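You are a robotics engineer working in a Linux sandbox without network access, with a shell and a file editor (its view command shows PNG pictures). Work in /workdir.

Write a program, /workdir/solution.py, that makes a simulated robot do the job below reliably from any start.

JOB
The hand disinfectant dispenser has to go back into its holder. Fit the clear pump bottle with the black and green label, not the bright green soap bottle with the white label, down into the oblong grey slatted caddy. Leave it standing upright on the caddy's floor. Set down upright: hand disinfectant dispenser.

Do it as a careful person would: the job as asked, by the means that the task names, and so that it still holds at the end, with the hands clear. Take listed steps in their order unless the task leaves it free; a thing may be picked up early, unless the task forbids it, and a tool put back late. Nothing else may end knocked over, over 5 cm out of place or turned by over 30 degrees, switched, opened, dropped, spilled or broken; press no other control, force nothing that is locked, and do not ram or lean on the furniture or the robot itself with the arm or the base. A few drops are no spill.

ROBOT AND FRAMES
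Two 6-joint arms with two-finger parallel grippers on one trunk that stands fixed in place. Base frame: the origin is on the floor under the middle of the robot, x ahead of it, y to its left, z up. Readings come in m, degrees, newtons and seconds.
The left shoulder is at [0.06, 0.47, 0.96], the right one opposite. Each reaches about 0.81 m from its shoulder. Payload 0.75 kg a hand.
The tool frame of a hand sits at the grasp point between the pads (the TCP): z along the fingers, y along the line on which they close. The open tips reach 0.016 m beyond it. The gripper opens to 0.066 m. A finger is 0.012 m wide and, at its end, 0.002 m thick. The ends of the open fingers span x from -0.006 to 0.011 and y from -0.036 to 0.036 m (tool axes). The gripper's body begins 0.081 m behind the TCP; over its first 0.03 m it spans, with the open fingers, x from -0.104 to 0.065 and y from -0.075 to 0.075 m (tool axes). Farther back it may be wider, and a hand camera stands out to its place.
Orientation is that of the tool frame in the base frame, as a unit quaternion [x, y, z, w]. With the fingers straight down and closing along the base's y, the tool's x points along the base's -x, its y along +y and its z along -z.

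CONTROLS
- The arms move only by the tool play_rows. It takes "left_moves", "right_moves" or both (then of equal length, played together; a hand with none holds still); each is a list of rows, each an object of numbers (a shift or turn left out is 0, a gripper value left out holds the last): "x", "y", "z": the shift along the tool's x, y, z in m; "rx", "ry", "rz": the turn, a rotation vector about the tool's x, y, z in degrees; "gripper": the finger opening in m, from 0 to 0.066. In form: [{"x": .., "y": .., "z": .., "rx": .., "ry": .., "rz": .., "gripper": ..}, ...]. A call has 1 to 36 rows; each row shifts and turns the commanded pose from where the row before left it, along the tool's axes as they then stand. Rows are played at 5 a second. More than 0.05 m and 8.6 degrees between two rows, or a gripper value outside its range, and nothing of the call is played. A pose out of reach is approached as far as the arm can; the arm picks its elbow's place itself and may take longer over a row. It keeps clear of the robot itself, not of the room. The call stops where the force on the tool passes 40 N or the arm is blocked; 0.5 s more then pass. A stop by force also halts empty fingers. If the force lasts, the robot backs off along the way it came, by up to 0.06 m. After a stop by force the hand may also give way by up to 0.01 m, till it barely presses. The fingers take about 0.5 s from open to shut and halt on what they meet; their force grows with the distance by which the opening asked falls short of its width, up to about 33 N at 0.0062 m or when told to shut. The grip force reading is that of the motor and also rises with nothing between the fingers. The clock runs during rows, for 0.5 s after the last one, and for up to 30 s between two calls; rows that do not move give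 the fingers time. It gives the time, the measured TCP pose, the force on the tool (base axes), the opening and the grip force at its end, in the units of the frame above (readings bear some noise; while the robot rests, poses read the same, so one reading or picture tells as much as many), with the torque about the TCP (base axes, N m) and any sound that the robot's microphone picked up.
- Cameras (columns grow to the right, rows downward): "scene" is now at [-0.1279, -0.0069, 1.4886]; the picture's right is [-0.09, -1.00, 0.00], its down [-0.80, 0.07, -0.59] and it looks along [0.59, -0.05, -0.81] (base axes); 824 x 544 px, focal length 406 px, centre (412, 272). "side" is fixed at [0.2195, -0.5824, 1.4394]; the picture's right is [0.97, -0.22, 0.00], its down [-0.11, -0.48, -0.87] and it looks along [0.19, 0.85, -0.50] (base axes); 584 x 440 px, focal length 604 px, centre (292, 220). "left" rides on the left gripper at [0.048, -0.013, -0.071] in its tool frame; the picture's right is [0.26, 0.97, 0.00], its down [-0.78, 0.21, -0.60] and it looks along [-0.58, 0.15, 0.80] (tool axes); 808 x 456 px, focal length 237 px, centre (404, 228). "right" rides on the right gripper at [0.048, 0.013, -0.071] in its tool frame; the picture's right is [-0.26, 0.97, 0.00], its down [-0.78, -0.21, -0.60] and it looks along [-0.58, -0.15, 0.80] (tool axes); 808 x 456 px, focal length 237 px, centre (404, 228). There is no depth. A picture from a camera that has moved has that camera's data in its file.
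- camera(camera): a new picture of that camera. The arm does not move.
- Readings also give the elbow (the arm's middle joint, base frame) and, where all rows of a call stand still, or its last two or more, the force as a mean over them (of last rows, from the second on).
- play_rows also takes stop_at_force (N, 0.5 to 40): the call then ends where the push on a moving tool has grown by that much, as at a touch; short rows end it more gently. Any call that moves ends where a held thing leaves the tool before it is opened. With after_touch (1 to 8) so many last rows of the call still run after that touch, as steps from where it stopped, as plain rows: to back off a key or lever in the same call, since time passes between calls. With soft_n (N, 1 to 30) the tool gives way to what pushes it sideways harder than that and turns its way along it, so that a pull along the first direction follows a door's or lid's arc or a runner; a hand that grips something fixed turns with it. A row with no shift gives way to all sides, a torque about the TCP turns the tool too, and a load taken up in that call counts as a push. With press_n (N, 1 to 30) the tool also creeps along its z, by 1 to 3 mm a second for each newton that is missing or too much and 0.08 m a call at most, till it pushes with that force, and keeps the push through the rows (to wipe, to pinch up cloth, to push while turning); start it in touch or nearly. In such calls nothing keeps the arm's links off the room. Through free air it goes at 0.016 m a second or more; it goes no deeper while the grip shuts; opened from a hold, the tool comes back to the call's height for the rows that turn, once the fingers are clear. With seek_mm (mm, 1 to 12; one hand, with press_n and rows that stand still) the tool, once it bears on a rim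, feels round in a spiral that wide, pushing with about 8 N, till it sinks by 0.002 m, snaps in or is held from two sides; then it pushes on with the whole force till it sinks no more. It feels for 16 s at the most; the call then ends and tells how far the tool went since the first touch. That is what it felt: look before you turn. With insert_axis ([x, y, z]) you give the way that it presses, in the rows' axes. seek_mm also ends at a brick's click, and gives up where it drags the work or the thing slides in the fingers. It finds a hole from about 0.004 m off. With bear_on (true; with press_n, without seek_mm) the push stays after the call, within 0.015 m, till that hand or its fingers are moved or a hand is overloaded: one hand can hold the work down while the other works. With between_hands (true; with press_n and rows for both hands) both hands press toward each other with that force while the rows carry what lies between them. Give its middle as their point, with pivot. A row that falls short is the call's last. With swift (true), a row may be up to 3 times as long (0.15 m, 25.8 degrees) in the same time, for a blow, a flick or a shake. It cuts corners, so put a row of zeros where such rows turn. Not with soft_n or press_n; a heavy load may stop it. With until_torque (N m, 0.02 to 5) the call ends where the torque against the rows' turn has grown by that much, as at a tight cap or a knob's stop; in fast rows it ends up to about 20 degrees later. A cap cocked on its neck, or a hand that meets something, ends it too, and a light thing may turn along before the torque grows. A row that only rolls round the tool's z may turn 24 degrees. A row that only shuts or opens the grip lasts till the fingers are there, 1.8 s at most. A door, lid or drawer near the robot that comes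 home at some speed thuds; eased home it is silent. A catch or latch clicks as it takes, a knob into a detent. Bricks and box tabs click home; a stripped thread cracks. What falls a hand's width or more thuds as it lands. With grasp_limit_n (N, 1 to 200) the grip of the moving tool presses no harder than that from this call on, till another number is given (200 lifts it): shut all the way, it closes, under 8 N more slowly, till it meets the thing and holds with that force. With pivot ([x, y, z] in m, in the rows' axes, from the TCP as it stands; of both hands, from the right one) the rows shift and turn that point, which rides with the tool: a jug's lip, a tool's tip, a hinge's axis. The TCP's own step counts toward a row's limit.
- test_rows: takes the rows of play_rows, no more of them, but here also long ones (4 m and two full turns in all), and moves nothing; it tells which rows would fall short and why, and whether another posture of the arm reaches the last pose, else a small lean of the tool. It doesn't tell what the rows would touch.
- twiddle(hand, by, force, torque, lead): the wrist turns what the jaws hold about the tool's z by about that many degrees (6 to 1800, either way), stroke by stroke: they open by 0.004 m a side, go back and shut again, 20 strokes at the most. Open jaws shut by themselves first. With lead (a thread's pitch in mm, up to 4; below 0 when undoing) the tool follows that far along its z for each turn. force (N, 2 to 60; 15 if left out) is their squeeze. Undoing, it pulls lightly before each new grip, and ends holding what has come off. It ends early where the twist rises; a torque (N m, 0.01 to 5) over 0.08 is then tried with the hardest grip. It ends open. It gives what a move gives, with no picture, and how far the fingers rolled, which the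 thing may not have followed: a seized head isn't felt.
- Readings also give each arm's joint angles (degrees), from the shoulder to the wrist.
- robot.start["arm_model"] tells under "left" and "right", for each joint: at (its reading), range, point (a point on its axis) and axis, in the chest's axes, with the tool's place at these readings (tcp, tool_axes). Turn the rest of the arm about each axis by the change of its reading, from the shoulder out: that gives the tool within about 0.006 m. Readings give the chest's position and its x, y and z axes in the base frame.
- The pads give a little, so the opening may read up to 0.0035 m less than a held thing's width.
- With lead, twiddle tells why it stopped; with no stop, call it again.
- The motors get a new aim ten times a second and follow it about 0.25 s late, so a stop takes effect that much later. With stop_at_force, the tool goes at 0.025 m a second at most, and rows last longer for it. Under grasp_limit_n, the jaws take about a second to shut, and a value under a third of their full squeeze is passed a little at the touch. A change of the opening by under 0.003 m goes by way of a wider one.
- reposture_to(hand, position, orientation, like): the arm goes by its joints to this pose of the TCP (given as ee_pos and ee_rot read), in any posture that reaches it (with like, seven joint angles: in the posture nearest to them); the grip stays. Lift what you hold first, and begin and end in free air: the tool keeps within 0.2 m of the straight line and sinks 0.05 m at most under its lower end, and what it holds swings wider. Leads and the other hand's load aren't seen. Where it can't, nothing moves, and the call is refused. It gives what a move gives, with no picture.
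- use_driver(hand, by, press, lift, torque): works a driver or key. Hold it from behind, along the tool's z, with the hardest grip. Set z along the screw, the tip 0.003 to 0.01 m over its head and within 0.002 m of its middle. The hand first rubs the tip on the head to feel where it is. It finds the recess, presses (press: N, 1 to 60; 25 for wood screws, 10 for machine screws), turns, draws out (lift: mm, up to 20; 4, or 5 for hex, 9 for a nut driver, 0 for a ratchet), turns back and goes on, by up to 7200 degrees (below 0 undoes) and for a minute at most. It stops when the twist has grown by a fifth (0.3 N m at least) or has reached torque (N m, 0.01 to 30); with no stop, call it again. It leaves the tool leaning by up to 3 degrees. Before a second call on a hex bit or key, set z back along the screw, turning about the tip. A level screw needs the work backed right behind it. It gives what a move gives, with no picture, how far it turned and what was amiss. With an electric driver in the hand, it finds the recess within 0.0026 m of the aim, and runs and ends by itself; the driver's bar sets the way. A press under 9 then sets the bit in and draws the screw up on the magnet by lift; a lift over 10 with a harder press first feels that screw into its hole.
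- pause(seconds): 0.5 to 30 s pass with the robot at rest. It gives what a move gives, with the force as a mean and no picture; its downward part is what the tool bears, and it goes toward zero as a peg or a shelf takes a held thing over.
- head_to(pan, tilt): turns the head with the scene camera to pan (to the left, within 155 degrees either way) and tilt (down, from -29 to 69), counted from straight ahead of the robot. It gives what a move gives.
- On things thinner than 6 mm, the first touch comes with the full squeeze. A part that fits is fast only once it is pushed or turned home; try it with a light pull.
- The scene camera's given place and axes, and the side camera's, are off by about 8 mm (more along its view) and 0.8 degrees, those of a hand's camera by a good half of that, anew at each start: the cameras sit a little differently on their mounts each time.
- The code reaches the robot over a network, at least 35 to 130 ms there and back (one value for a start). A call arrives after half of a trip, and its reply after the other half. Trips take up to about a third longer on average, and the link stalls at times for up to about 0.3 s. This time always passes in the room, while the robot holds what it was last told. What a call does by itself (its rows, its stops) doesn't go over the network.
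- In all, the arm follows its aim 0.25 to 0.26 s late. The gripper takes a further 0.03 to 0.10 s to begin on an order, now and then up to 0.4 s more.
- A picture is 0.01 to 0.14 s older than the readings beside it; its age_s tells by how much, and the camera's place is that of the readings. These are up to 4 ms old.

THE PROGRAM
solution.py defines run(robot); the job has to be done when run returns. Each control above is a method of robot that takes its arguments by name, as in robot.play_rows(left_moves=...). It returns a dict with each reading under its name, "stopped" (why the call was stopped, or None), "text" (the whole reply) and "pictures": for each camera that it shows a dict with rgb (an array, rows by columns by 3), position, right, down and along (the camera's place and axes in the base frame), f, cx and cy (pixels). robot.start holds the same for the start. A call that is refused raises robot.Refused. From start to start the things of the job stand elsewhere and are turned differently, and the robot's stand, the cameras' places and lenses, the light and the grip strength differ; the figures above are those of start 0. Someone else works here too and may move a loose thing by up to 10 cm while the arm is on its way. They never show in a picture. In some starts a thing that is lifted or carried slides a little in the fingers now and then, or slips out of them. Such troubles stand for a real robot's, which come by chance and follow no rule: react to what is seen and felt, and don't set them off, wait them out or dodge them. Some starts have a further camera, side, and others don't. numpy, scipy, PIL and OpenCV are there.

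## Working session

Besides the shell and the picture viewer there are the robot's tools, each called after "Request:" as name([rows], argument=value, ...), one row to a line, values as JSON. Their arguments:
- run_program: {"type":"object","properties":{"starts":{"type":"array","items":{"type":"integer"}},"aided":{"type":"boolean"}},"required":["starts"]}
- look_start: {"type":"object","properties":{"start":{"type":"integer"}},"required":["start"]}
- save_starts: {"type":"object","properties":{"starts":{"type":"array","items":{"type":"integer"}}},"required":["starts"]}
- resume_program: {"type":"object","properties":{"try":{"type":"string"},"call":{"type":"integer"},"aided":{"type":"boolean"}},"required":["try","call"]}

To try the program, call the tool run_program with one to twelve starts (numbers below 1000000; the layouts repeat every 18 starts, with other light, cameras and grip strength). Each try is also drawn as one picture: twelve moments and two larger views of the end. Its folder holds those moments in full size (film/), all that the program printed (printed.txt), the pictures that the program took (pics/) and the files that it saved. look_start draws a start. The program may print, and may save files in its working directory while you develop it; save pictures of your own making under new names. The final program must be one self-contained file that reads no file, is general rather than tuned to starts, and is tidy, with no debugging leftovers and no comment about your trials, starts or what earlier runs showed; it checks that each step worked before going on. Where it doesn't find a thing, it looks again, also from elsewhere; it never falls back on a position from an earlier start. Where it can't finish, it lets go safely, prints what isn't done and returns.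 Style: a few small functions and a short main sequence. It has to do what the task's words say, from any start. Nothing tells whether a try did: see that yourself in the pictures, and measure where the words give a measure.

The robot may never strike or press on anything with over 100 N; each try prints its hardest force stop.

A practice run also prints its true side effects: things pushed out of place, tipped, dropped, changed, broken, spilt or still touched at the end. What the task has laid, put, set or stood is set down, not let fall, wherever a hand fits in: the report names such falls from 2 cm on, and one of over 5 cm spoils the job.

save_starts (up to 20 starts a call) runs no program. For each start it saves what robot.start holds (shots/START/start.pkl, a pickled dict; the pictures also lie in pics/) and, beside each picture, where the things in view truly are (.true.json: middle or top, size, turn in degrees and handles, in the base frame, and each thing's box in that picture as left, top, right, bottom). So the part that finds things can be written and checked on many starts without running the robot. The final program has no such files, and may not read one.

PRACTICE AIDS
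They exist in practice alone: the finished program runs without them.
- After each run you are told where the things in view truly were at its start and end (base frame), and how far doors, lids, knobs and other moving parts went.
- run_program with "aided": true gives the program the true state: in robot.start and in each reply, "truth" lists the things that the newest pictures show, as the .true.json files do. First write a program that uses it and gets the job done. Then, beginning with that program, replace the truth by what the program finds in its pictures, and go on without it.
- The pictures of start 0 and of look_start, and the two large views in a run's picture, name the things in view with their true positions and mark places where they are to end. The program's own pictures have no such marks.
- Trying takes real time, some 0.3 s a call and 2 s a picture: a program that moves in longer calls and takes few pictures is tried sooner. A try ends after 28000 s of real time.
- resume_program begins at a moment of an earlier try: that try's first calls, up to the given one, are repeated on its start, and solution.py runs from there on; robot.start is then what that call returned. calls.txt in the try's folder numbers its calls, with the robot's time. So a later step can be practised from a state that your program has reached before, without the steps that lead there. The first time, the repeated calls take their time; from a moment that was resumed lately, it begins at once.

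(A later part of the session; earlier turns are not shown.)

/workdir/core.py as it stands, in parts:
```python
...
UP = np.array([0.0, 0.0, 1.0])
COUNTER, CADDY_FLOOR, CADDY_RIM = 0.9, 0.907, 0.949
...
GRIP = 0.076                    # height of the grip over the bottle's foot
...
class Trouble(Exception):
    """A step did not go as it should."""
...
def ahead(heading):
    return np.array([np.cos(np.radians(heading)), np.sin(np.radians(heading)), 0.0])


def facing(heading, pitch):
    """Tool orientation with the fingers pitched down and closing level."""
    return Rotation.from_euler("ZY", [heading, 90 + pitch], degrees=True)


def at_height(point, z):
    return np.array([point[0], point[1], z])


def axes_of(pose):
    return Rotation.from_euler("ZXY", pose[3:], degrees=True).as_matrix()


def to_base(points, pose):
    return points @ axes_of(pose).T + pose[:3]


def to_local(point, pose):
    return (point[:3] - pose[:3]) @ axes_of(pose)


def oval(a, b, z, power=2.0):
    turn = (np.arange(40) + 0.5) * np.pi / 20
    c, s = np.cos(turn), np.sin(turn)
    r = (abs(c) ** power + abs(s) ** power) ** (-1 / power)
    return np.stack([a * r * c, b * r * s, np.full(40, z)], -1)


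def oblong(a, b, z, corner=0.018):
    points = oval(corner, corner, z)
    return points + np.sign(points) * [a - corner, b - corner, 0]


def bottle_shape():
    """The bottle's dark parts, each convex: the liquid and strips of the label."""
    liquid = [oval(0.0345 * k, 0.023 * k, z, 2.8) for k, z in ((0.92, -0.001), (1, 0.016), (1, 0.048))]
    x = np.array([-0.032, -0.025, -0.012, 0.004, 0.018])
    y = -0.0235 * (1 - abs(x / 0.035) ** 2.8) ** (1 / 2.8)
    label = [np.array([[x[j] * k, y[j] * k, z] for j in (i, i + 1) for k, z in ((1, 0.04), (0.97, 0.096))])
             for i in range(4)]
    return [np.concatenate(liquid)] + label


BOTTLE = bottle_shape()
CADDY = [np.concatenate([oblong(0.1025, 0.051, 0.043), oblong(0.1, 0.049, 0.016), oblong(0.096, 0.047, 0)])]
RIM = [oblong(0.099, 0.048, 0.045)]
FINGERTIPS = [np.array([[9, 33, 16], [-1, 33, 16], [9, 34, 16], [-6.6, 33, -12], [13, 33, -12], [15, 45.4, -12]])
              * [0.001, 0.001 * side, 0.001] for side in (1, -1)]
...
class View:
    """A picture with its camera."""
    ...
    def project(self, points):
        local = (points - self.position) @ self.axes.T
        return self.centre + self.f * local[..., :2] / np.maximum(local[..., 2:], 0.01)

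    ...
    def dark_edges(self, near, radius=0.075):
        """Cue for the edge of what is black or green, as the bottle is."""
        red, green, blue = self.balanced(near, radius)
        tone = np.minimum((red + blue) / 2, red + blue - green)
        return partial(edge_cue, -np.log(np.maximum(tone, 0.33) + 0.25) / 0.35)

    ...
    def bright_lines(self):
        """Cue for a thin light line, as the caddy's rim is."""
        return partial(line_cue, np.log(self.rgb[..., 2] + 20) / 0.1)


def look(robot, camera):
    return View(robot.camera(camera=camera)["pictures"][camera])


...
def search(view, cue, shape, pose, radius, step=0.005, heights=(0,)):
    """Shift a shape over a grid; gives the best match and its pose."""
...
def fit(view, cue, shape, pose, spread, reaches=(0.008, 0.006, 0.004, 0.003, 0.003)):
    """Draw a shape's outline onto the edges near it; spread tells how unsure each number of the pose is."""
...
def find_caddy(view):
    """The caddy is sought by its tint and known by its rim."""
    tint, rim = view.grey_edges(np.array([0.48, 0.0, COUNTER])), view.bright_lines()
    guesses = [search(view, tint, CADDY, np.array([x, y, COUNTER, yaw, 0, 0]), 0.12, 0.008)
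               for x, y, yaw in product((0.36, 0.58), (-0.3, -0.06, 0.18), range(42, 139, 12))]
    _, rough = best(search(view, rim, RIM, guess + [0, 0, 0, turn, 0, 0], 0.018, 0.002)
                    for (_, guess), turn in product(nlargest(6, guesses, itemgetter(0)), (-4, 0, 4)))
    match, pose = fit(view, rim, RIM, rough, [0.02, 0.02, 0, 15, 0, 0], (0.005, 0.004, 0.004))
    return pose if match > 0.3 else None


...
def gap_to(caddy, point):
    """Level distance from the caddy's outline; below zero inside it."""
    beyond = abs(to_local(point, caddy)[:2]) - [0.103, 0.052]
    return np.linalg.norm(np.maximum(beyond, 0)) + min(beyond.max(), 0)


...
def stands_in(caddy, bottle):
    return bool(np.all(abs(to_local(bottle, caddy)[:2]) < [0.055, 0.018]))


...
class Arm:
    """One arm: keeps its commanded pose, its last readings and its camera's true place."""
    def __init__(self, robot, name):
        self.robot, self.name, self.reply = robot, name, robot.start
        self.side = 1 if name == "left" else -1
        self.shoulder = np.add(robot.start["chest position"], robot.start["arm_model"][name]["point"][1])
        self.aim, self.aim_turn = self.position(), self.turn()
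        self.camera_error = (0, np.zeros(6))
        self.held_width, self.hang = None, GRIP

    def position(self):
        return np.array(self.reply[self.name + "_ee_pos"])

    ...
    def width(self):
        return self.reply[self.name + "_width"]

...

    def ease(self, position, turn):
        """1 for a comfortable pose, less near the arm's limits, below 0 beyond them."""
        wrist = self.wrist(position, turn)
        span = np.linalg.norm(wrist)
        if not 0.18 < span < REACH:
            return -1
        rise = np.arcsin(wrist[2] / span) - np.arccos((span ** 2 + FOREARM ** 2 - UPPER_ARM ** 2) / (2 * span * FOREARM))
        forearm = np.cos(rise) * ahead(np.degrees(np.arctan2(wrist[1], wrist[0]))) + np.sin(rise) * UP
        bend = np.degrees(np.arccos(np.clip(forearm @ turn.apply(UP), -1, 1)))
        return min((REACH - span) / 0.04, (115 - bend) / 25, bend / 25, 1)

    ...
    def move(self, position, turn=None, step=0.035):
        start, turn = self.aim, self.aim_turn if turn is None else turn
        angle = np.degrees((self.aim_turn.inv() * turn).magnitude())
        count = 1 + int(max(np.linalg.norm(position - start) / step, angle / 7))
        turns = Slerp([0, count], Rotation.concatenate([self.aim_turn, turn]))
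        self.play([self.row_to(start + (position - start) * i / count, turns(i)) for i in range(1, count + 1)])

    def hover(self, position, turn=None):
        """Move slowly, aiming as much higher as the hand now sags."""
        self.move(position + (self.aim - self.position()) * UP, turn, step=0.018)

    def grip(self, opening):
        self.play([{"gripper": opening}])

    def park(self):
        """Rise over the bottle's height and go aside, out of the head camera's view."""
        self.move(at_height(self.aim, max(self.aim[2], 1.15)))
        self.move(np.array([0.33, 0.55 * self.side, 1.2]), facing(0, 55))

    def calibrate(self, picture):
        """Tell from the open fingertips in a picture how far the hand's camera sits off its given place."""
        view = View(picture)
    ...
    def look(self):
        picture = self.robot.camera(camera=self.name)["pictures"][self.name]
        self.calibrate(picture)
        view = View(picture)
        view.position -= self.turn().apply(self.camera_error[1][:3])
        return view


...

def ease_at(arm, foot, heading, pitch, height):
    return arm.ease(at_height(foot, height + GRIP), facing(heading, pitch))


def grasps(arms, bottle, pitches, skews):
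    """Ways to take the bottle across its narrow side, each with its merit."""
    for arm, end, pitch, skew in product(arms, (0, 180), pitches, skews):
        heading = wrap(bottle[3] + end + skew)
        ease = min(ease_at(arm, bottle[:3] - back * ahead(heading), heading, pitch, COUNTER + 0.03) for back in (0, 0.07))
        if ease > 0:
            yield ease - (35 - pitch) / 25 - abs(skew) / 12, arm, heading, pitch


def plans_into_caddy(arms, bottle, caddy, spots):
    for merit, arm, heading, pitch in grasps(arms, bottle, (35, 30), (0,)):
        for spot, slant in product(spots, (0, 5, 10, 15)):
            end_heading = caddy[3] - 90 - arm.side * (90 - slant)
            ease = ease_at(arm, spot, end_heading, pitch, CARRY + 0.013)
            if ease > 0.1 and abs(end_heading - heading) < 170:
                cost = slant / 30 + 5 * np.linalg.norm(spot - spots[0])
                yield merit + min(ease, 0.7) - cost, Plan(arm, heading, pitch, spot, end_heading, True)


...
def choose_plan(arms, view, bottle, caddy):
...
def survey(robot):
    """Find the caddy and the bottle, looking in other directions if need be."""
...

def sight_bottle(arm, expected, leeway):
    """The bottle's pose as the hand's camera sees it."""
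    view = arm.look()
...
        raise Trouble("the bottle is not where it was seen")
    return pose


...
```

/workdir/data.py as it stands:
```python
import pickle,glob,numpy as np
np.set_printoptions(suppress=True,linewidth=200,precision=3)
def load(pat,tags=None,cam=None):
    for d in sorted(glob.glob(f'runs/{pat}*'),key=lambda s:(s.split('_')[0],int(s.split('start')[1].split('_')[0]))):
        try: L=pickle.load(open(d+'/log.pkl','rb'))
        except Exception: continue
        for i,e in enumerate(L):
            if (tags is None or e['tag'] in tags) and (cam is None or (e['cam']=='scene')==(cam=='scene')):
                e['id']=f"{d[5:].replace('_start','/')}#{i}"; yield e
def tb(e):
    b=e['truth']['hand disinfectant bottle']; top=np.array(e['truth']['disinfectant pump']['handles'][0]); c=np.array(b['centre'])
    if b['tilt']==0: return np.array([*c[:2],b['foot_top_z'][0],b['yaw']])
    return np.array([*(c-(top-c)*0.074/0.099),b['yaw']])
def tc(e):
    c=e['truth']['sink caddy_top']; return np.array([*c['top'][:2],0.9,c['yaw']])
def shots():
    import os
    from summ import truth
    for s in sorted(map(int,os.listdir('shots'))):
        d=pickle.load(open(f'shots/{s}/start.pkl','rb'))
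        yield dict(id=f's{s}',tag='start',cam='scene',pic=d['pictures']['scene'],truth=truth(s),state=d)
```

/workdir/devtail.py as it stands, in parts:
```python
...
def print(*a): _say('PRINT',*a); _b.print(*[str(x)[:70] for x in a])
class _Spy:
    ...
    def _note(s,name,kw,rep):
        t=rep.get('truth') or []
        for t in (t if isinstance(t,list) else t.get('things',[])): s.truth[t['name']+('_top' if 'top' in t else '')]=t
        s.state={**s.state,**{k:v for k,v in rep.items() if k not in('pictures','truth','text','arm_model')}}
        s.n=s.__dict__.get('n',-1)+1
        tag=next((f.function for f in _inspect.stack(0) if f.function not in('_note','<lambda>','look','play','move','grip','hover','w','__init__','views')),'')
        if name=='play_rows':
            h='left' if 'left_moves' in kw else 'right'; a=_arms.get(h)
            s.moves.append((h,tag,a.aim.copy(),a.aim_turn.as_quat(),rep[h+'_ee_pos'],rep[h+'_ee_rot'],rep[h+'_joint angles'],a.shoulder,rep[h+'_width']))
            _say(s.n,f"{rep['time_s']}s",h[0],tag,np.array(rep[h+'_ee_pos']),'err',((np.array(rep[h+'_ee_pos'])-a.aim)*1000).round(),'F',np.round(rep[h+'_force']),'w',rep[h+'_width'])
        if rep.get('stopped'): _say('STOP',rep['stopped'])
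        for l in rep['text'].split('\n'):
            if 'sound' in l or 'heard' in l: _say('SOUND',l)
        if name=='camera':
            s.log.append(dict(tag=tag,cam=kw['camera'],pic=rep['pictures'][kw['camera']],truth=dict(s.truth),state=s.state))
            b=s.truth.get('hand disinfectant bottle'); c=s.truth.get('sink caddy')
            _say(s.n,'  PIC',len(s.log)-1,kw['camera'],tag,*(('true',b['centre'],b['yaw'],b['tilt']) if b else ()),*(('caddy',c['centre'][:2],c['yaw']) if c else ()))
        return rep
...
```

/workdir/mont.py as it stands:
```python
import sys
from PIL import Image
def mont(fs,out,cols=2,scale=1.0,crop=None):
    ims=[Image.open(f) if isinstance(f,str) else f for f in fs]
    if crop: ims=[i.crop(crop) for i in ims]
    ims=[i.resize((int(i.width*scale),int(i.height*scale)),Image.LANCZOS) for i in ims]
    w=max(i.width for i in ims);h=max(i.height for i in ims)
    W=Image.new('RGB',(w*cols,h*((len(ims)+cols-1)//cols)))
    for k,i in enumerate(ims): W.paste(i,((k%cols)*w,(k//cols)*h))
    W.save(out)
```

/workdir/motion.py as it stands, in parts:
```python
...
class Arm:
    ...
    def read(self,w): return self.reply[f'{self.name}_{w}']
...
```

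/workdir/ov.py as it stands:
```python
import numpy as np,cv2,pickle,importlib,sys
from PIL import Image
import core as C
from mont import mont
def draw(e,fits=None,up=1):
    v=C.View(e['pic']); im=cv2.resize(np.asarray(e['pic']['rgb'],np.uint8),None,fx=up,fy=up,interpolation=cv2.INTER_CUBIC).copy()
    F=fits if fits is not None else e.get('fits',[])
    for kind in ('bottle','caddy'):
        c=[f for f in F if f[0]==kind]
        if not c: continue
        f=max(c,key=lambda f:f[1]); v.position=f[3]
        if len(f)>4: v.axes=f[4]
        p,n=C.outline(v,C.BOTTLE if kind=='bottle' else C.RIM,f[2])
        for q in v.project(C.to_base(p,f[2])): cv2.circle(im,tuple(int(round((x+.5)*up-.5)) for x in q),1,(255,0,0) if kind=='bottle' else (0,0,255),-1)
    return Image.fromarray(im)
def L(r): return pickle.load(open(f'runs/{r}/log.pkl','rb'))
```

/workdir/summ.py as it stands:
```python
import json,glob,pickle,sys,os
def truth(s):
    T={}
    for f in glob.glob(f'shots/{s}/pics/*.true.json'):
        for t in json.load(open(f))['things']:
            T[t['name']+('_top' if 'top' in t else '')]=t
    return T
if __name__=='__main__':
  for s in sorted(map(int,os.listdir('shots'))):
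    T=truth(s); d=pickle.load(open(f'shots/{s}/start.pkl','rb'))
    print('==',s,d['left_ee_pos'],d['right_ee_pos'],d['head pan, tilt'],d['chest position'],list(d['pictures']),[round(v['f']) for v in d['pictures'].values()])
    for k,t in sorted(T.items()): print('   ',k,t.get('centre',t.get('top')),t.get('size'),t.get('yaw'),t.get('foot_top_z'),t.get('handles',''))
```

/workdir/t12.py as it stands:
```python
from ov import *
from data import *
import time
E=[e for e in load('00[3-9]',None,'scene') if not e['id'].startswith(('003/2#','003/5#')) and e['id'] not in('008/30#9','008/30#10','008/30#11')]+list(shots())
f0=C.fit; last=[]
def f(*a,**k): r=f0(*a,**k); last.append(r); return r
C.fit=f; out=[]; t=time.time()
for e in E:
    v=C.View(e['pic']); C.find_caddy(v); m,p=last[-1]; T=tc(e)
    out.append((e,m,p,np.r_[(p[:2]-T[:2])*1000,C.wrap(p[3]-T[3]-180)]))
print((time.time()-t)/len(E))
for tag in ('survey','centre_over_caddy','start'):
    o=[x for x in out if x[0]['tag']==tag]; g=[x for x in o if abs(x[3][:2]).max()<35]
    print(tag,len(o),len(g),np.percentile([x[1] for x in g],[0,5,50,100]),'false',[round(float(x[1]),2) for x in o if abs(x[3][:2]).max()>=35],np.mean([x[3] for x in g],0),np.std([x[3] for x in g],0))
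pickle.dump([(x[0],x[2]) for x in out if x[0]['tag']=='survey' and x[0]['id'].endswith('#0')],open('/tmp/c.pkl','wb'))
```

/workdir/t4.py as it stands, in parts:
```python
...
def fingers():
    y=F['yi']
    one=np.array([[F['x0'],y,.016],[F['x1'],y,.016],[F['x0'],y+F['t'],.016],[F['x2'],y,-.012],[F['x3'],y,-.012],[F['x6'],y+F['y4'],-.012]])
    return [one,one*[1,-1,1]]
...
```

View /workdir/pics/a.png

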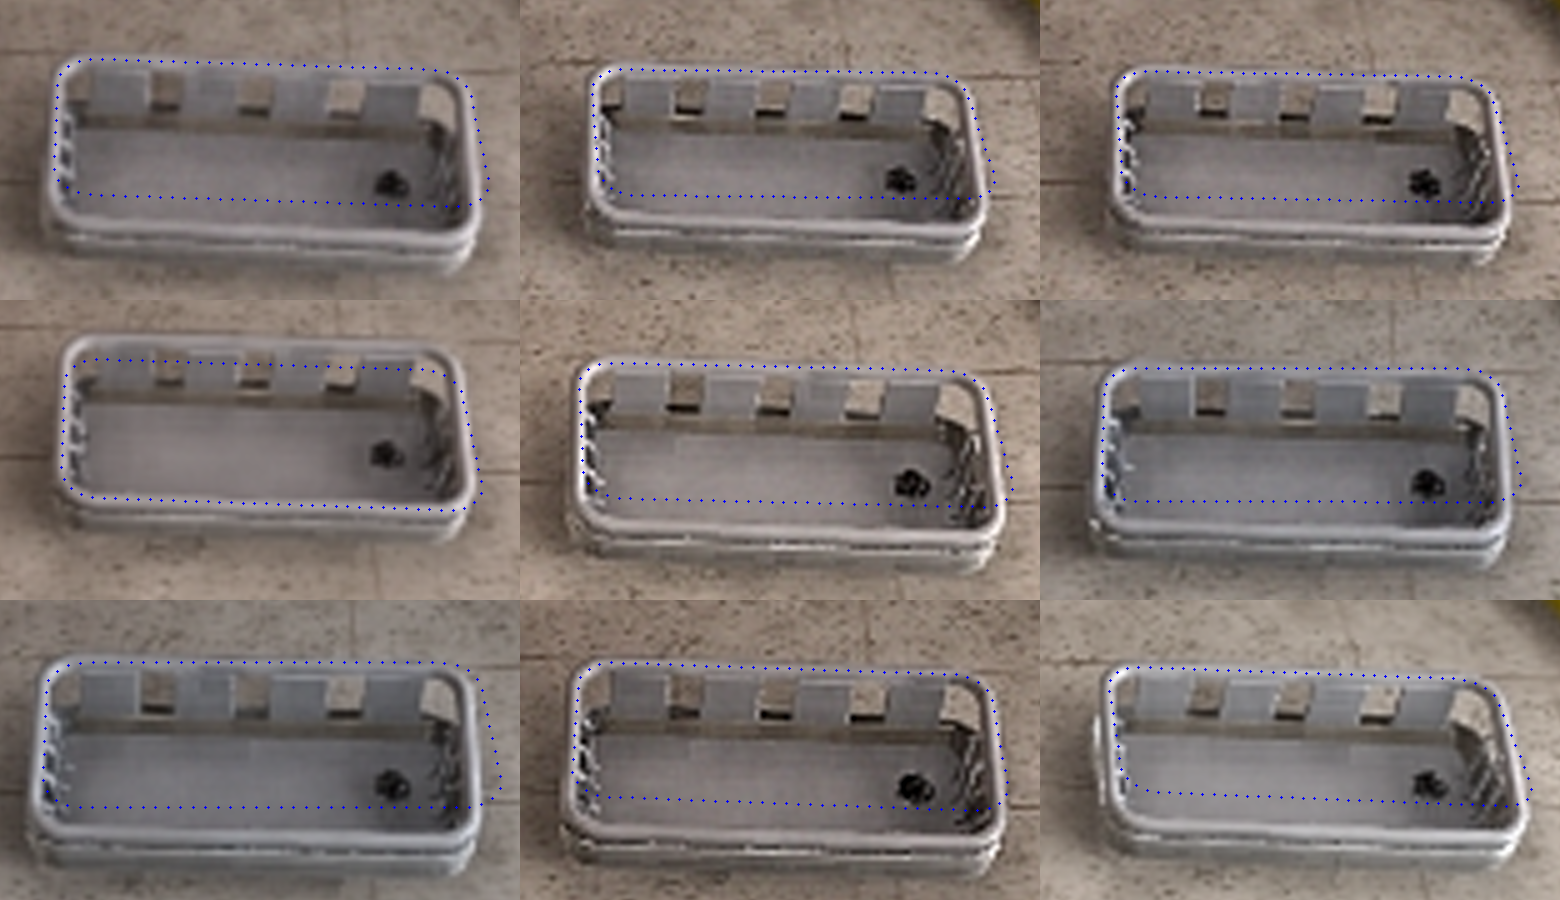

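```bash
cd /workdir; python -c "
from summ import truth
T=truth(101)
for k in T:
    if 'caddy' in k or 'tray' in k or 'tuft' in k: print(T[k])
from ov import *
from data import *
ims=[]
for e in list(shots())[18:26:2]:
    p=e['state']['pictures']['side']; v=C.View(p); c=v.project(tc(e)[:3]+[0,0,.02]).astype(int)
    ims.append(Image.fromarray(np.asarray(p['rgb'],np.uint8)).crop((c[0]-65,c[1]-80,c[0]+65,c[1]+80)))
mont(ims,'pics/a.png',4,3)
"
```

```text
{'name': 'sink caddy', 'top': [0.51, -0.13, 0.907], 'size': [0.164, 0.068], 'yaw': -90.0}
{'name': 'sink caddy', 'centre': [0.51, -0.13, 0.926], 'size': [0.205, 0.103, 0.046], 'yaw': -90.0, 'tilt': 0, 'foot_top_z': [0.903, 0.949], 'box': [126, 247, 216, 279]}
{'name': 'drip tray', 'centre': [0.51, -0.13, 0.908], 'size': [0.2, 0.098, 0.017], 'yaw': -90.0, 'tilt': 0, 'foot_top_z': [0.9, 0.917], 'box': [141, 246, 188, 262]}
{'name': 'steel wool tuft', 'centre': [0.508, -0.194, 0.915], 'size': [0.015, 0.015, 0.016], 'yaw': -90.0, 'tilt': 0, 'foot_top_z': [0.907, 0.923]}
```

View /workdir/pics/a.png

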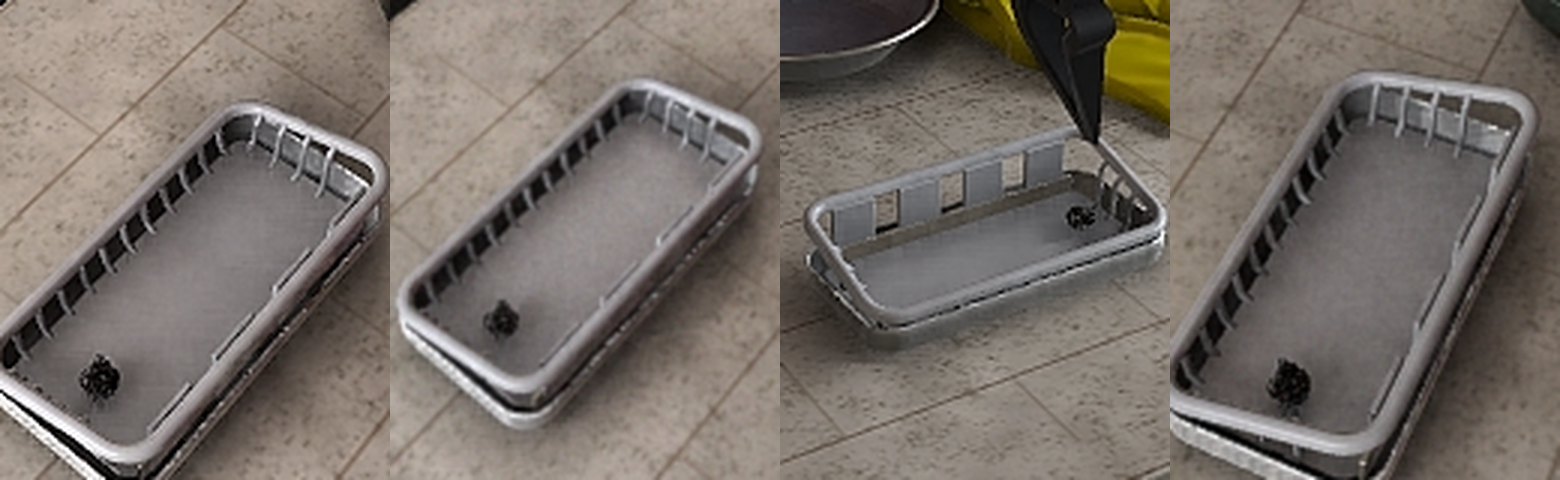

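```bash
cd /workdir; python - <<'E'
s=open('core.py').read()
a=s.index("def oblong("); b=s.index("def bottle_shape")
s=s[:a]+'''def oblong(a, b, z, slope=0.0, corner=0.018):
    points = oval(corner, corner, z)
    points += np.sign(points) * [a - corner, b - corner, 0]
    return points + slope * points[:, 1:2] * UP


'''+s[b:]
a=s.index("CADDY = ["); b=s.index("FINGERTIPS = [")
s=s[:a]+'''CADDY = [np.concatenate([oblong(0.1025, 0.051, 0.035, -0.2), oblong(0.1, 0.049, 0.016), oblong(0.096, 0.047, 0)])]
RIM = [oblong(0.098, 0.047, 0.036, -0.21)]
'''+s[b:]
open('core.py','w').write(s)
E
python t12.py; cat > t13.py <<'E'
from ov import *
from data import *
D=pickle.load(open('/tmp/c.pkl','rb')); V=[(C.View(e['pic']),p) for e,p in D]; V=[(v,v.bright_lines(),p) for v,p in V]
def sc(a,b,s,c,dz=0): 
    m=[C.fit(v,q,[C.oblong(a,b,0.036,s,c)],p,[.02,.02,dz,15,0,0],(.004,.004))[0] for v,q,p in V]; return np.round([np.mean(m),np.min(m)],3)
for a in (.096,.097,.098,.099,.1): print(a,sc(a,.047,-.21,.018))
for s in (-.15,-.17,-.19,-.21,-.23,-.25): print(s,sc(.098,.047,s,.018))
for c in (.012,.015,.018,.021,.024): print(c,sc(.098,.047,-.21,c))
print(sc(.098,.047,-.21,.018,.02))
E
python t13.py
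```

```text
0.33131392168444257
survey 76 76 [0.443 0.566 0.863 0.932] false [] [-0.933 -5.888  0.054] [9.209 8.12  0.711]
centre_over_caddy 39 39 [0.525 0.565 0.682 0.824] false [] [-0.545 -5.396 -0.045] [10.784  8.68   0.835]
start 58 57 [0.186 0.334 0.634 0.858] false [0.4] [ 0.272 -4.629 -0.017] [11.725  6.993  0.722]
0.096 [0.799 0.654]
0.097 [0.859 0.693]
0.098 [0.881 0.742]
0.099 [0.871 0.755]
0.1 [0.839 0.692]
-0.15 [0.735 0.43 ]
-0.17 [0.822 0.559]
-0.19 [0.866 0.692]
-0.21 [0.881 0.742]
-0.23 [0.852 0.727]
-0.25 [0.762 0.554]
0.012 [0.874 0.771]
0.015 [0.889 0.763]
0.018 [0.881 0.742]
0.021 [0.865 0.696]
0.024 [0.842 0.668]
[0.899 0.853]
```

```bash
cd /workdir; cat > t15.py <<'E'
from ov import *
from data import *
from scipy.spatial.transform import Rotation as R
ims=[]
for e in load('008',['set_down'],'hand'):
    h=e['cam']; v=C.View(e['pic']); p=np.array(e['state'][h+'_ee_pos'])
    rel=tc(e)[:3]-tb(e)[:3]; pose=np.r_[p-[0,0,.077]+rel,90,0,0]; print(e['id'],rel*1000)
    ims.append(draw(e,[('caddy',1,pose,v.position)]).crop((150,0,660,200)))
mont(ims,'pics/a.png',3,1)
E
python t15.py
```

```text
008/19#7 [ -5.505  -9.505 -44.   ]
008/22#14 [ -1.     -8.253 -50.   ]
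008/24#9 [-13.505 -18.242 -34.253]
008/26#9 [ -8.    -23.99  -43.253]
008/28#10 [ -0.253 -22.495 -56.253]
008/33#9 [ -4.505  -8.232 -39.   ]
008/34#14 [ -1.505 -20.758 -51.   ]
```

View /workdir/pics/a.png

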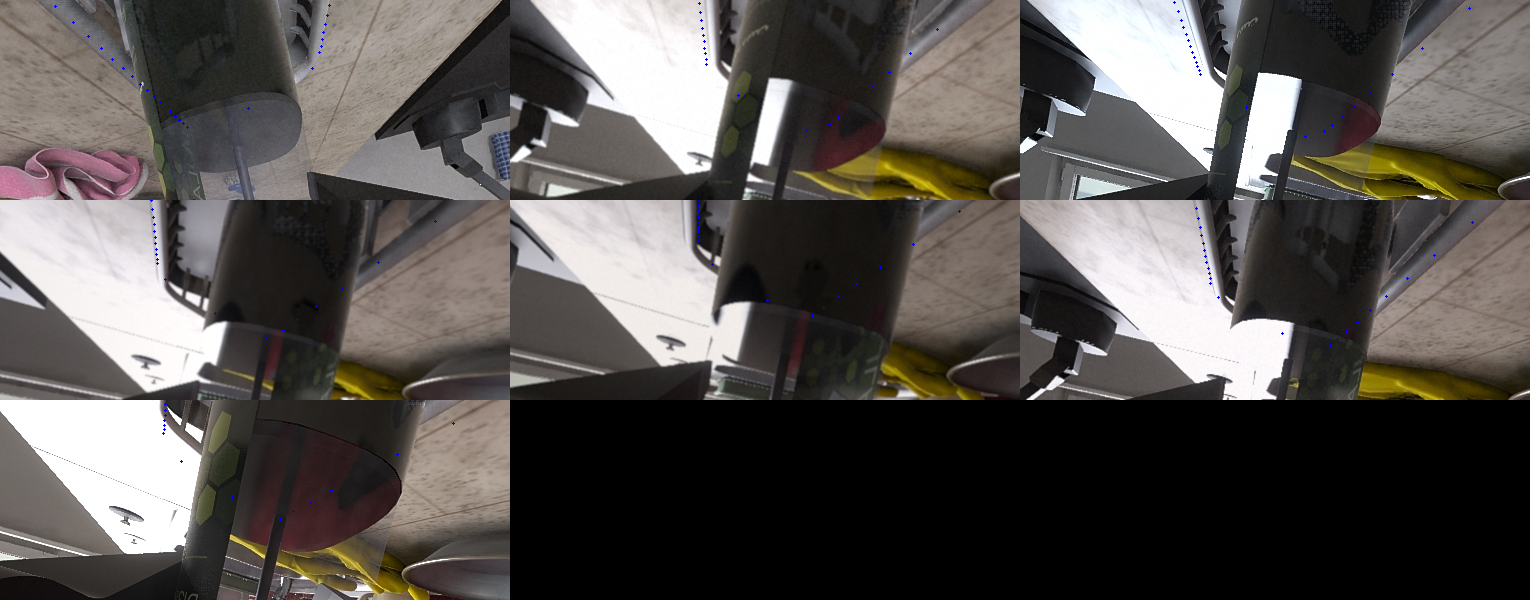

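```bash
cd /workdir; python - <<'E'
s=open('core.py').read()
def rep(a,b,n=1):
    global s
    assert s.count(a)==n,(a,s.count(a))
    s=s.replace(a,b)
rep("return pose if match > 0.3 else None","return pose if match > 0.42 else None")
rep("corner=0.018","corner=0.016")
a=s.index("CARRY = "); b=s.index("Plan = ")
s=s[:a]+'''GRIP = 0.081                    # height of the grip over the bottle's foot
CARRY = CADDY_RIM + 0.113       # height of the hand while it carries the bottle
OPEN = 0.066
LINK, HAND, REACH = 0.303, 0.2, 0.595

'''+s[b:]
rep("        self.held_width, self.hang = None, GRIP\n","        self.misses = 0\n")
a=s.index("    def ease(self"); b=s.index("        bend = ")
s=s[:a]+'''    def slopes(self, position, turn):
        """How steeply the upper arm and the forearm rise in a pose, in radians."""
        wrist = self.wrist(position, turn)
        span = np.linalg.norm(wrist)
        return np.arcsin(wrist[2] / span) + np.array([1, -1]) * np.arccos(min(span / (2 * LINK), 1))

    def ease(self, position, turn):
        """1 for a comfortable pose, less near the arm's limits, below 0 beyond them."""
        wrist, rise = self.wrist(position, turn), self.slopes(position, turn)[1]
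        span = np.linalg.norm(wrist)
        if not 0.18 < span < REACH:
            return -1
        forearm = np.cos(rise) * level(wrist) + np.sin(rise) * UP
'''+s[b:]
rep('''def axes_of(pose):''','''def level(direction):
    return at_height(direction, 0) / np.linalg.norm(direction[:2])


def axes_of(pose):''')
a=s.index("    def hover(self"); b=s.index("    def grip(self")
s=s[:a]+'''    def hover(self, position, turn):
        """Move slowly, aiming as much higher as the hand will sag; it sags most while the upper arm rises."""
        sag = self.aim[2] - self.position()[2]
        rise = self.slopes(position + sag * UP, turn)[0] - self.slopes(self.aim, self.aim_turn)[0]
        self.move(position + np.clip(sag + rise / 2, min(sag, 0.008), max(sag, 0.02)) * UP, turn, step=0.018)

    def lower_to_touch(self):
        """Go down in short steps till the hand no longer follows."""
        while self.position()[2] > COUNTER + 0.05:
            before = self.position()[2]
            self.move(at_height(self.aim, min(self.aim[2], before + 0.006) - 0.01), step=0.006)
            if before - self.position()[2] < 0.005 and self.position()[2] - self.aim[2] > 0.008:
                return

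'''+s[b:]
rep('''def ease_at(arm, foot, heading, pitch, height):
    return arm.ease(at_height(foot, height + GRIP), facing(heading, pitch))''','''def ease_at(arm, place, heading, pitch, height=CARRY + 0.006):
    return arm.ease(at_height(place, height), facing(heading, pitch))''')
rep(", CARRY + 0.013)",")",2)
rep("pitch, COUNTER + 0.03) for back","pitch, COUNTER + 0.11) for back")
a=s.index("def sight_bottle(")
s=s[:a]+'''def sight_from_hand(arm, expected, leeway):
    """The bottle's pose as the hand's camera sees it."""
    view = arm.look()
    cue = view.dark_edges(expected)
    _, rough = search(view, cue, BOTTLE, np.r_[expected[:4], 0, 0], leeway, heights=(-0.008, 0, 0.008))
    match, pose = fit(view, cue, BOTTLE, rough, [0.03, 0.03, 0.012, 8, 3, 2])
    if match < 0.4 or abs(pose[3] - expected[3]) > 22:
        raise Trouble("the bottle is not where it was seen")
    return pose


def sight_from_head(view, expected):
    """Where the head camera sees the foot of the held bottle, taking its height as known."""
    cue = view.dark_edges(expected)
    match, pose = fit(view, cue, BOTTLE, search(view, cue, BOTTLE, expected, 0.05)[1], [0.02, 0.02, 0, 4, 2, 5])
    return pose[:3] if match > 0.5 else None


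class Transfer:
    """One go at taking the bottle to the spot of a plan."""

    def __init__(self, robot, plan, bottle, caddy):
        self.robot, self.plan, self.arm, self.bottle, self.caddy = robot, plan, plan.arm, bottle, caddy
        self.spot, self.end_heading, self.skew = plan.spot, plan.end_heading, plan.heading - bottle[3]
        self.width = None           # the fingers' opening on the bottle's body
        self.to_foot = None         # from the hand's reading to where the head camera has the bottle's foot
        self.way = []               # the poses passed with the bottle in hand

    def approach(self):
        """Close in on the bottle, looking again at each stage, till it is between the fingers."""
        arm, bottle, pitch = self.arm, self.bottle, self.plan.pitch

        def grip_point(back=0.0, up=0.0):
            return at_height(to_base(0.06 * UP, bottle), self.bottle[2] + GRIP + up) - back * ahead(bottle[3] + self.skew)

        for back, up, steep, leeway in ((0.1, 0.145, 60, 0.06), (0.085, 0.03, pitch + 7, 0.035), (0.048, 0.012, pitch + 3, 0.02)):
            for _ in range(3):
                arm.move(grip_point(back, up), facing(bottle[3] + self.skew, steep))
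                bottle = sight_from_hand(arm, bottle, leeway)
                if up > 0.1 or abs((grip_point() - arm.position()) @ ahead(bottle[3] + self.skew + 90)) < back / 7:
                    break
        arm.move(grip_point(-0.003), facing(bottle[3] + self.skew, pitch), step=0.012)
        if arm.position()[2] < arm.aim[2] - 0.008:
            arm.move(arm.aim + 0.008 * UP)

    def grip(self):
        arm = self.arm
        arm.grip(0)
        if not 0.041 < arm.width() < 0.059:
            raise Trouble("the fingers did not close on the bottle's body")
        expected = np.r_[arm.position()[:2], self.bottle[2:]]
        if np.linalg.norm(expected - self.bottle) < 0.04:
            expected = self.bottle
        foot = sight_from_head(self.follow_caddy()[0], expected)
        self.to_foot = (expected[:3] if foot is None else foot) - arm.position()
        self.width, self.way = arm.width(), [(at_height(arm.aim, CARRY), arm.aim_turn)]

    def holds(self):
        return self.width is not None and self.arm.width() > 0.005

    def holds_well(self):
        return self.arm.width() > min(self.width, 0.0475) - 0.0025

    def follow_caddy(self):
        """Look from the head and move the spot along with the caddy; gives the view and whether it showed."""
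        view = look(self.robot, "scene")
        caddy = find_caddy(view)
        if caddy is not None and self.plan.into_caddy:
            self.spot = to_base(to_local(self.spot, self.caddy), caddy)
            self.end_heading += caddy[3] - self.caddy[3]
        self.caddy = self.caddy if caddy is None else caddy
        return view, caddy is not None

    def carry_to(self, place):
        """Go there in short legs, feeling after each that the bottle is still held."""
        start, turn = self.way[-1]
        end = at_height(place, CARRY)
        turns = Slerp([0, 1], Rotation.concatenate([turn, facing(self.end_heading, self.plan.pitch)]))
        for share in np.linspace(0, 1, 2 + int(np.linalg.norm(end - start) / 0.055))[len(self.way) > 1:]:
            self.way.append((start + share * (end - start), turns(share)))
            self.arm.hover(*self.way[-1])
            if not self.holds_well():
                raise Trouble("the bottle slid in the fingers")

    def locate_foot(self):
        """The held bottle's foot. Its depth in the head camera's view is unsure, so the arm's reckoning counts too."""
        view, caddy_seen = self.follow_caddy()
        reckoned = self.arm.position() + self.to_foot
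        seen = sight_from_head(view, np.r_[reckoned, self.end_heading - self.skew, 0, 0])
        if seen is None or not caddy_seen:
            raise Miss("the bottle is not seen over the caddy")
        ray = (seen - view.position) / np.linalg.norm(seen - view.position)
        return seen + np.clip((reckoned - seen) @ ray, -0.015, 0.018) * ray

    def centre(self):
        """Shift the bottle till it is seen over its spot; gives how far its foot hangs under the hand."""
        arm = self.arm
        for _ in range(5):
            to_foot = self.locate_foot() - arm.position()
            along, across, _ = (self.spot - to_foot - arm.aim) @ axes_of(self.caddy)
            if abs(along) < 0.014 and abs(across) < 0.004:
                return -to_foot[2]
            self.carry_to(arm.aim + axes_of(self.caddy) @ [along * (abs(along) > 0.012), across, 0])
        raise Miss("the bottle does not come over the caddy")

    def set_down(self):
        arm, hang = self.arm, self.centre() if self.plan.into_caddy else -self.to_foot[2]
        arm.move(at_height(arm.aim, CADDY_RIM + hang), step=0.01)
        arm.lower_to_touch()
        if self.plan.into_caddy and arm.position()[2] - hang > CADDY_FLOOR + 0.024 and self.holds_well():
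            raise Miss("the bottle stopped short of the caddy's floor")

    def put_back(self):
        """Stand the bottle on the last clear place of its way, or in the caddy if it has slid into it."""
        arm = self.arm
        clear = [stage for stage in self.way if gap_to(self.caddy, stage[0]) > 0.055]
        place, turn = (self.way[:1] + clear)[-1]
        if self.holds_well():
            arm.hover(at_height(arm.aim, CARRY + 0.01), arm.aim_turn)
        elif gap_to(self.caddy, (self.way[-2][0] + self.way[-1][0]) / 2 + self.to_foot) < 0:
            place, turn = self.caddy[:3] - self.to_foot + 0.02 * ahead(self.caddy[3]), facing(self.end_heading, self.plan.pitch)
        arm.hover(at_height(place, arm.position()[2] + 0.003), turn)
        arm.lower_to_touch()

    def let_go(self):
        """Open and back away under the pump's nozzle."""
        arm = self.arm
        if self.holds():
            arm.move(at_height(arm.aim, arm.position()[2] - 0.004))
        if arm.width() > 0.005:
            arm.grip(OPEN)
        if self.holds() and arm.position()[2] > CADDY_FLOOR + 0.11:
            arm.move(at_height(arm.aim, CADDY_FLOOR + 0.085), step=0.01)
        self.width = None
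        arm.move(arm.aim + 0.01 * UP)
        arm.move(arm.aim - 0.085 * level(arm.aim_turn.apply(UP)) + 0.028 * UP, step=0.015)
        arm.look()

    def run(self):
        """Tells whether the bottle was set down in the caddy."""
        done = attempt(self.approach, self.grip, lambda: self.carry_to(self.spot - self.to_foot), self.set_down)
        if not done and self.holds():
            attempt(self.put_back) or attempt(self.arm.lower_to_touch)
        attempt(self.let_go) or self.let_go()
        self.arm.park()
        return done and self.plan.into_caddy


def attempt(*steps):
    """Take steps in turn till one goes wrong; tells whether all went well."""
    try:
        for step in steps:
            step()
    except Trouble as trouble:
        print("Trouble:", trouble)
        return False
    return True


def run(robot):
    arms = [Arm(robot, name) for name in ("left", "right")]
    try:
        for arm in arms:
            arm.calibrate(robot.start["pictures"][arm.name])
            arm.park()
        view, bottle, caddy = survey(robot)
        for _ in range(8):
            placed = Transfer(robot, choose_plan(arms, view, bottle, caddy), bottle, caddy).run()
            view, bottle, caddy = survey(robot)
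            if placed and stands_in(caddy, bottle):
                print("The dispenser stands in the caddy.")
                return
        print("Not done: the dispenser could not be set down in the caddy.")
    except (Trouble, robot.Refused) as trouble:
        print("Not done: the dispenser is not seen standing in the caddy, as", trouble)
'''
rep("        self.move(np.array([0.33, 0.55 * self.side, 1.2]), facing(0, 55))\n","        self.move(np.array([0.33, 0.55 * self.side, 1.2]), facing(0, 55))\n        if self.width() < OPEN - 0.005:\n            self.grip(OPEN)\n")
s=s.replace("raise Miss(","raise self.miss(")
rep('''    def locate_foot(self):''','''    def miss(self, why):
        """Trouble at the caddy counts against the arm, so that the other gets its turn."""
        self.arm.misses += 1
        return Trouble(why)

    def locate_foot(self):''')
rep("in grasps(arms, bottle, (35, 30), (0,)):","in grasps([arm for arm in arms if arm.misses < 2] or arms, bottle, (35, 30), (0,)):")
open('core.py','w').write(s)
s=open('devtail.py').read()
rep("'grip','hover','w',","'hover','follow_caddy','w',")
open('devtail.py','w').write(s)
E
cat core.py devtail.py > solution.py; python -c "import solution"
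```

```text
(no output)
```

Request:
run_program(starts=[30], aided=true)

```text
start 30: the program ran to its end; ended at 78 s after 64 calls; force stops 0; side effects: none; picture: runs/011_start30/film.png
truly, at the start (base frame, m): hand disinfectant bottle middle [0.431, 0.126, 0.974], turned -127.0 degrees; sink caddy top [0.51, -0.23, 0.907], turned -90.0 degrees; sink caddy middle [0.51, -0.23, 0.926], turned -90.0 degrees; drip tray middle [0.51, -0.23, 0.908], turned -90.0 degrees; steel wool tuft middle [0.508, -0.294, 0.915], turned -90.0 degrees; teaspoon middle [0.62, 0.64, 0.907], turned -80.0 degrees; disinfectant pump middle [0.431, 0.135, 1.065], slid to -0.0 (shut 0.0, open 0.009); measuring jug middle [0.665, 0.85, 0.972], turned -70.0 degrees; mug middle [0.66, 0.48, 0.947], turned -120.0 degrees; tumbler middle [0.76, 0.67, 0.946], turned -90.0 degrees; store cupboard drawer middle [0.6, -0.242, 0.777], slid to 0.0 (shut 0.0, open 0.595)
truly, at the end (base frame, m): hand disinfectant bottle middle [0.509, -0.227, 0.981], turned -93.0 degrees; sink caddy top [0.51, -0.23, 0.907], turned -90.0 degrees; sink plug middle [0.41, -0.75, 0.913], turned -90.0 degrees; disinfectant pump middle [0.505, -0.22, 1.072], slid to -0.0 (shut 0.0, open 0.009); steel wool tuft middle [0.509, -0.295, 0.915], turned -90.0 degrees; teaspoon middle [0.62, 0.64, 0.907], turned -80.0 degrees; mug middle [0.66, 0.48, 0.947], turned -120.0 degrees
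truly, parts that move: disinfectant pump slides from 0 (shut) to 9 (open) mm: -0 at the start, -0 to -0 on the way, -0 at the end; store cupboard drawer slides from 0 (shut) to 595 (open) mm: 0 at the start, 0 to 0 on the way, 0 at the end; pan cupboard drawer slides from 0 (shut) to 595 (open) mm: 0 at the start, 0 to 0 on the way, 0 at the end
Trouble: the bottle slid in the fingers
The dispenser stands in the caddy.
```

```bash
cd /workdir; sed -n '/w 0.04/,/park/p' runs/009_start30/say.txt | head -40| cut -c1-110
```

```text
sed: can't read runs/009_start30/say.txt: No such file or directory
```

```bash
cd /workdir; grep -vE "park|approach|sight_from_hand|^     caddy" runs/011_start30/say.txt | cut -c1-105 | sed 's/  */ /g'
```

```text
6 PIC 0 scene survey true [0.431, 0.126, 0.974] -127.0 0 caddy [0.51, -0.23] -90.0
 bottle [ 0.451 0.118 0.9 236.786 0. 0. ] 0.94
PLAN right 56.786 35.0 [ 0.527 -0.239 0.907] 89.537 1.0
 fit 0.88 [ 0.435 0.121 0.902 232.881 1.618 0.769]
 fit 0.97 [ 0.429 0.126 0.9 233.671 3.004 -1.059]
 fit 0.94 [ 0.429 0.125 0.901 233.68 3.087 -2.032]
14 19.3s r grip [0.429 0.131 0.982] err [-1. -0. 1.] F [ -6. -10. 0.] w 0.0471
15 PIC 4 scene grip true [0.431, 0.127, 0.974] -128.0 1 caddy [0.51, -0.23] -90.0
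 fit 0.69 [ 0.45 0.117 0.9 236.41 0.091 -2.349]
16 21.9s r carry_to [0.428 0.131 1.061] err [-1. 0. -5.] F [-14. -22. -8.] w 0.0334
PRINT Trouble: the bottle slid in the fingers
17 22.6s r put_back [0.429 0.131 1.065] err [-1. 0. -3.] F [-17. -30. -12.] w 0.0334
18 23.6s r lower_to_touch [0.428 0.133 1.055] err [-1. 2. -4.] F [ 7. 13. 6.] w 0.0334
19 24.5s r lower_to_touch [0.429 0.134 1.044] err [-0. 3. -5.] F [10. 18. 7.] w 0.0334
20 25.5s r lower_to_touch [0.429 0.134 1.044] err [-0. 3. 5.] F [13. 24. 12.] w 0.0334
21 26.5s r lower_to_touch [0.43 0.135 1.044] err [ 0. 4. 15.] F [12. 22. 16.] w 0.0334
22 27.3s r let_go [0.428 0.132 1.044] err [-1. 1. 4.] F [-15. -25. -6.] w 0.0334
23 28.2s r grip [0.428 0.132 1.044] err [-1. 1. 4.] F [-1. -0. 3.] w 0.066
24 29.8s r let_go [0.429 0.133 0.999] err [-0. 2. 7.] F [4. 6. 7.] w 0.066
25 30.5s r let_go [0.429 0.131 0.999] err [-1. 1. -3.] F [-14. -24. -5.] w 0.066
26 32.3s r let_go [0.382 0.065 1.014] err [ 3. 3. -16.] F [11. 19. 1.] w 0.066
27 PIC 5 right let_go true [0.428, 0.135, 0.974] -122.0 0 caddy [0.51, -0.23] -90.0
31 PIC 6 scene survey true [0.428, 0.135, 0.974] -122.0 0 caddy [0.51, -0.23] -90.0
 bottle [ 0.448 0.127 0.9 242.076 0. 0. ] 0.95
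PLAN right 62.076 35.0 [ 0.527 -0.239 0.907] 89.594 1.0
 fit 0.87 [ 0.432 0.131 0.901 238.719 1.898 0.356]
 fit 0.95 [ 0.427 0.135 0.899 239.052 3.191 -1.318]
 fit 0.94 [ 0.427 0.135 0.9 239.552 3.265 -1.414]
39 50.7s r grip [0.425 0.14 0.981] err [-1. -0. -0.] F [-10. -19. 0.] w 0.0469
40 PIC 10 scene grip true [0.427, 0.136, 0.974] -122.0 0 caddy [0.51, -0.23] -90.0
 fit 0.68 [ 0.447 0.126 0.9 241.404 0.121 -2.425]
41 52.8s r carry_to [0.425 0.141 1.057] err [-1. 0. -5.] F [-19. -30. -11.] w 0.0469
42 54.1s r carry_to [0.44 0.094 1.053] err [ 3. 6. -29.] F [20. 27. 5.] w 0.0469
43 55.4s r carry_to [0.452 0.042 1.067] err [ 3. 6. -24.] F [18. 21. 3.] w 0.0469
44 56.6s r carry_to [ 0.465 -0.012 1.065] err [ 5. 4. -20.] F [18. 16. 1.] w 0.0464
45 57.7s r carry_to [ 0.476 -0.065 1.064] err [ 5. 4. -19.] F [18. 13. 0.] w 0.0464
46 58.9s r carry_to [ 0.487 -0.118 1.064] err [ 4. 2. -18.] F [20. 10. 2.] w 0.0464
47 60.0s r carry_to [ 0.498 -0.171 1.065] err [ 4. 2. -11.] F [15. 6. 2.] w 0.0464
48 61.2s r carry_to [ 0.504 -0.225 1.068] err [-1. 0. -2.] F [-20. -3. -7.] w 0.0464
49 PIC 11 scene locate_foot true [0.506, -0.231, 1.064] -93.0 4 caddy [0.51, -0.23] -90.0
 fit 0.79 [ 0.531 -0.247 0.988 265.619 -2.912 2.078]
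50 63.2s r set_down [ 0.505 -0.225 1.029] err [-0. -0. 2.] F [3. 0. 4.] w 0.0464
51 64.1s r lower_to_touch [ 0.506 -0.225 1.019] err [ 0. -0. 3.] F [3. 1. 4.] w 0.0464
52 65.0s r lower_to_touch [ 0.506 -0.225 1.009] err [ 1. -0. 2.] F [4. 1. 4.] w 0.0464
53 66.0s r lower_to_touch [ 0.506 -0.225 0.999] err [ 1. -0. 3.] F [4. 1. 4.] w 0.0464
54 67.1s r lower_to_touch [ 0.506 -0.225 0.989] err [ 1. -0. 2.] F [ 4. -0. 5.] w 0.0464
55 68.0s r lower_to_touch [ 0.507 -0.223 0.986] err [1. 2. 9.] F [4. 0. 9.] w 0.0464
56 68.8s r let_go [ 0.507 -0.223 0.986] err [1. 2. 4.] F [-3. 2. 3.] w 0.0464
57 69.7s r grip [ 0.506 -0.223 0.985] err [-0. 2. 3.] F [-7. 0. 2.] w 0.066
58 70.5s r let_go [ 0.504 -0.224 0.986] err [-1. 1. -6.] F [-12. -2. -5.] w 0.066
59 72.4s r let_go [ 0.505 -0.308 1.003] err [ 0. 2. -16.] F [-2. 1. -8.] w 0.066
60 PIC 12 right let_go true [0.509, -0.227, 0.981] -93.0 0 caddy [0.51, -0.23] -90.0
64 PIC 13 scene survey true [0.509, -0.227, 0.981] -93.0 0 caddy [0.51, -0.23] -90.0
 bottle [ 0.528 -0.245 0.907 265.183 0. 0. ] 0.97
PRINT The dispenser stands in the caddy.
```

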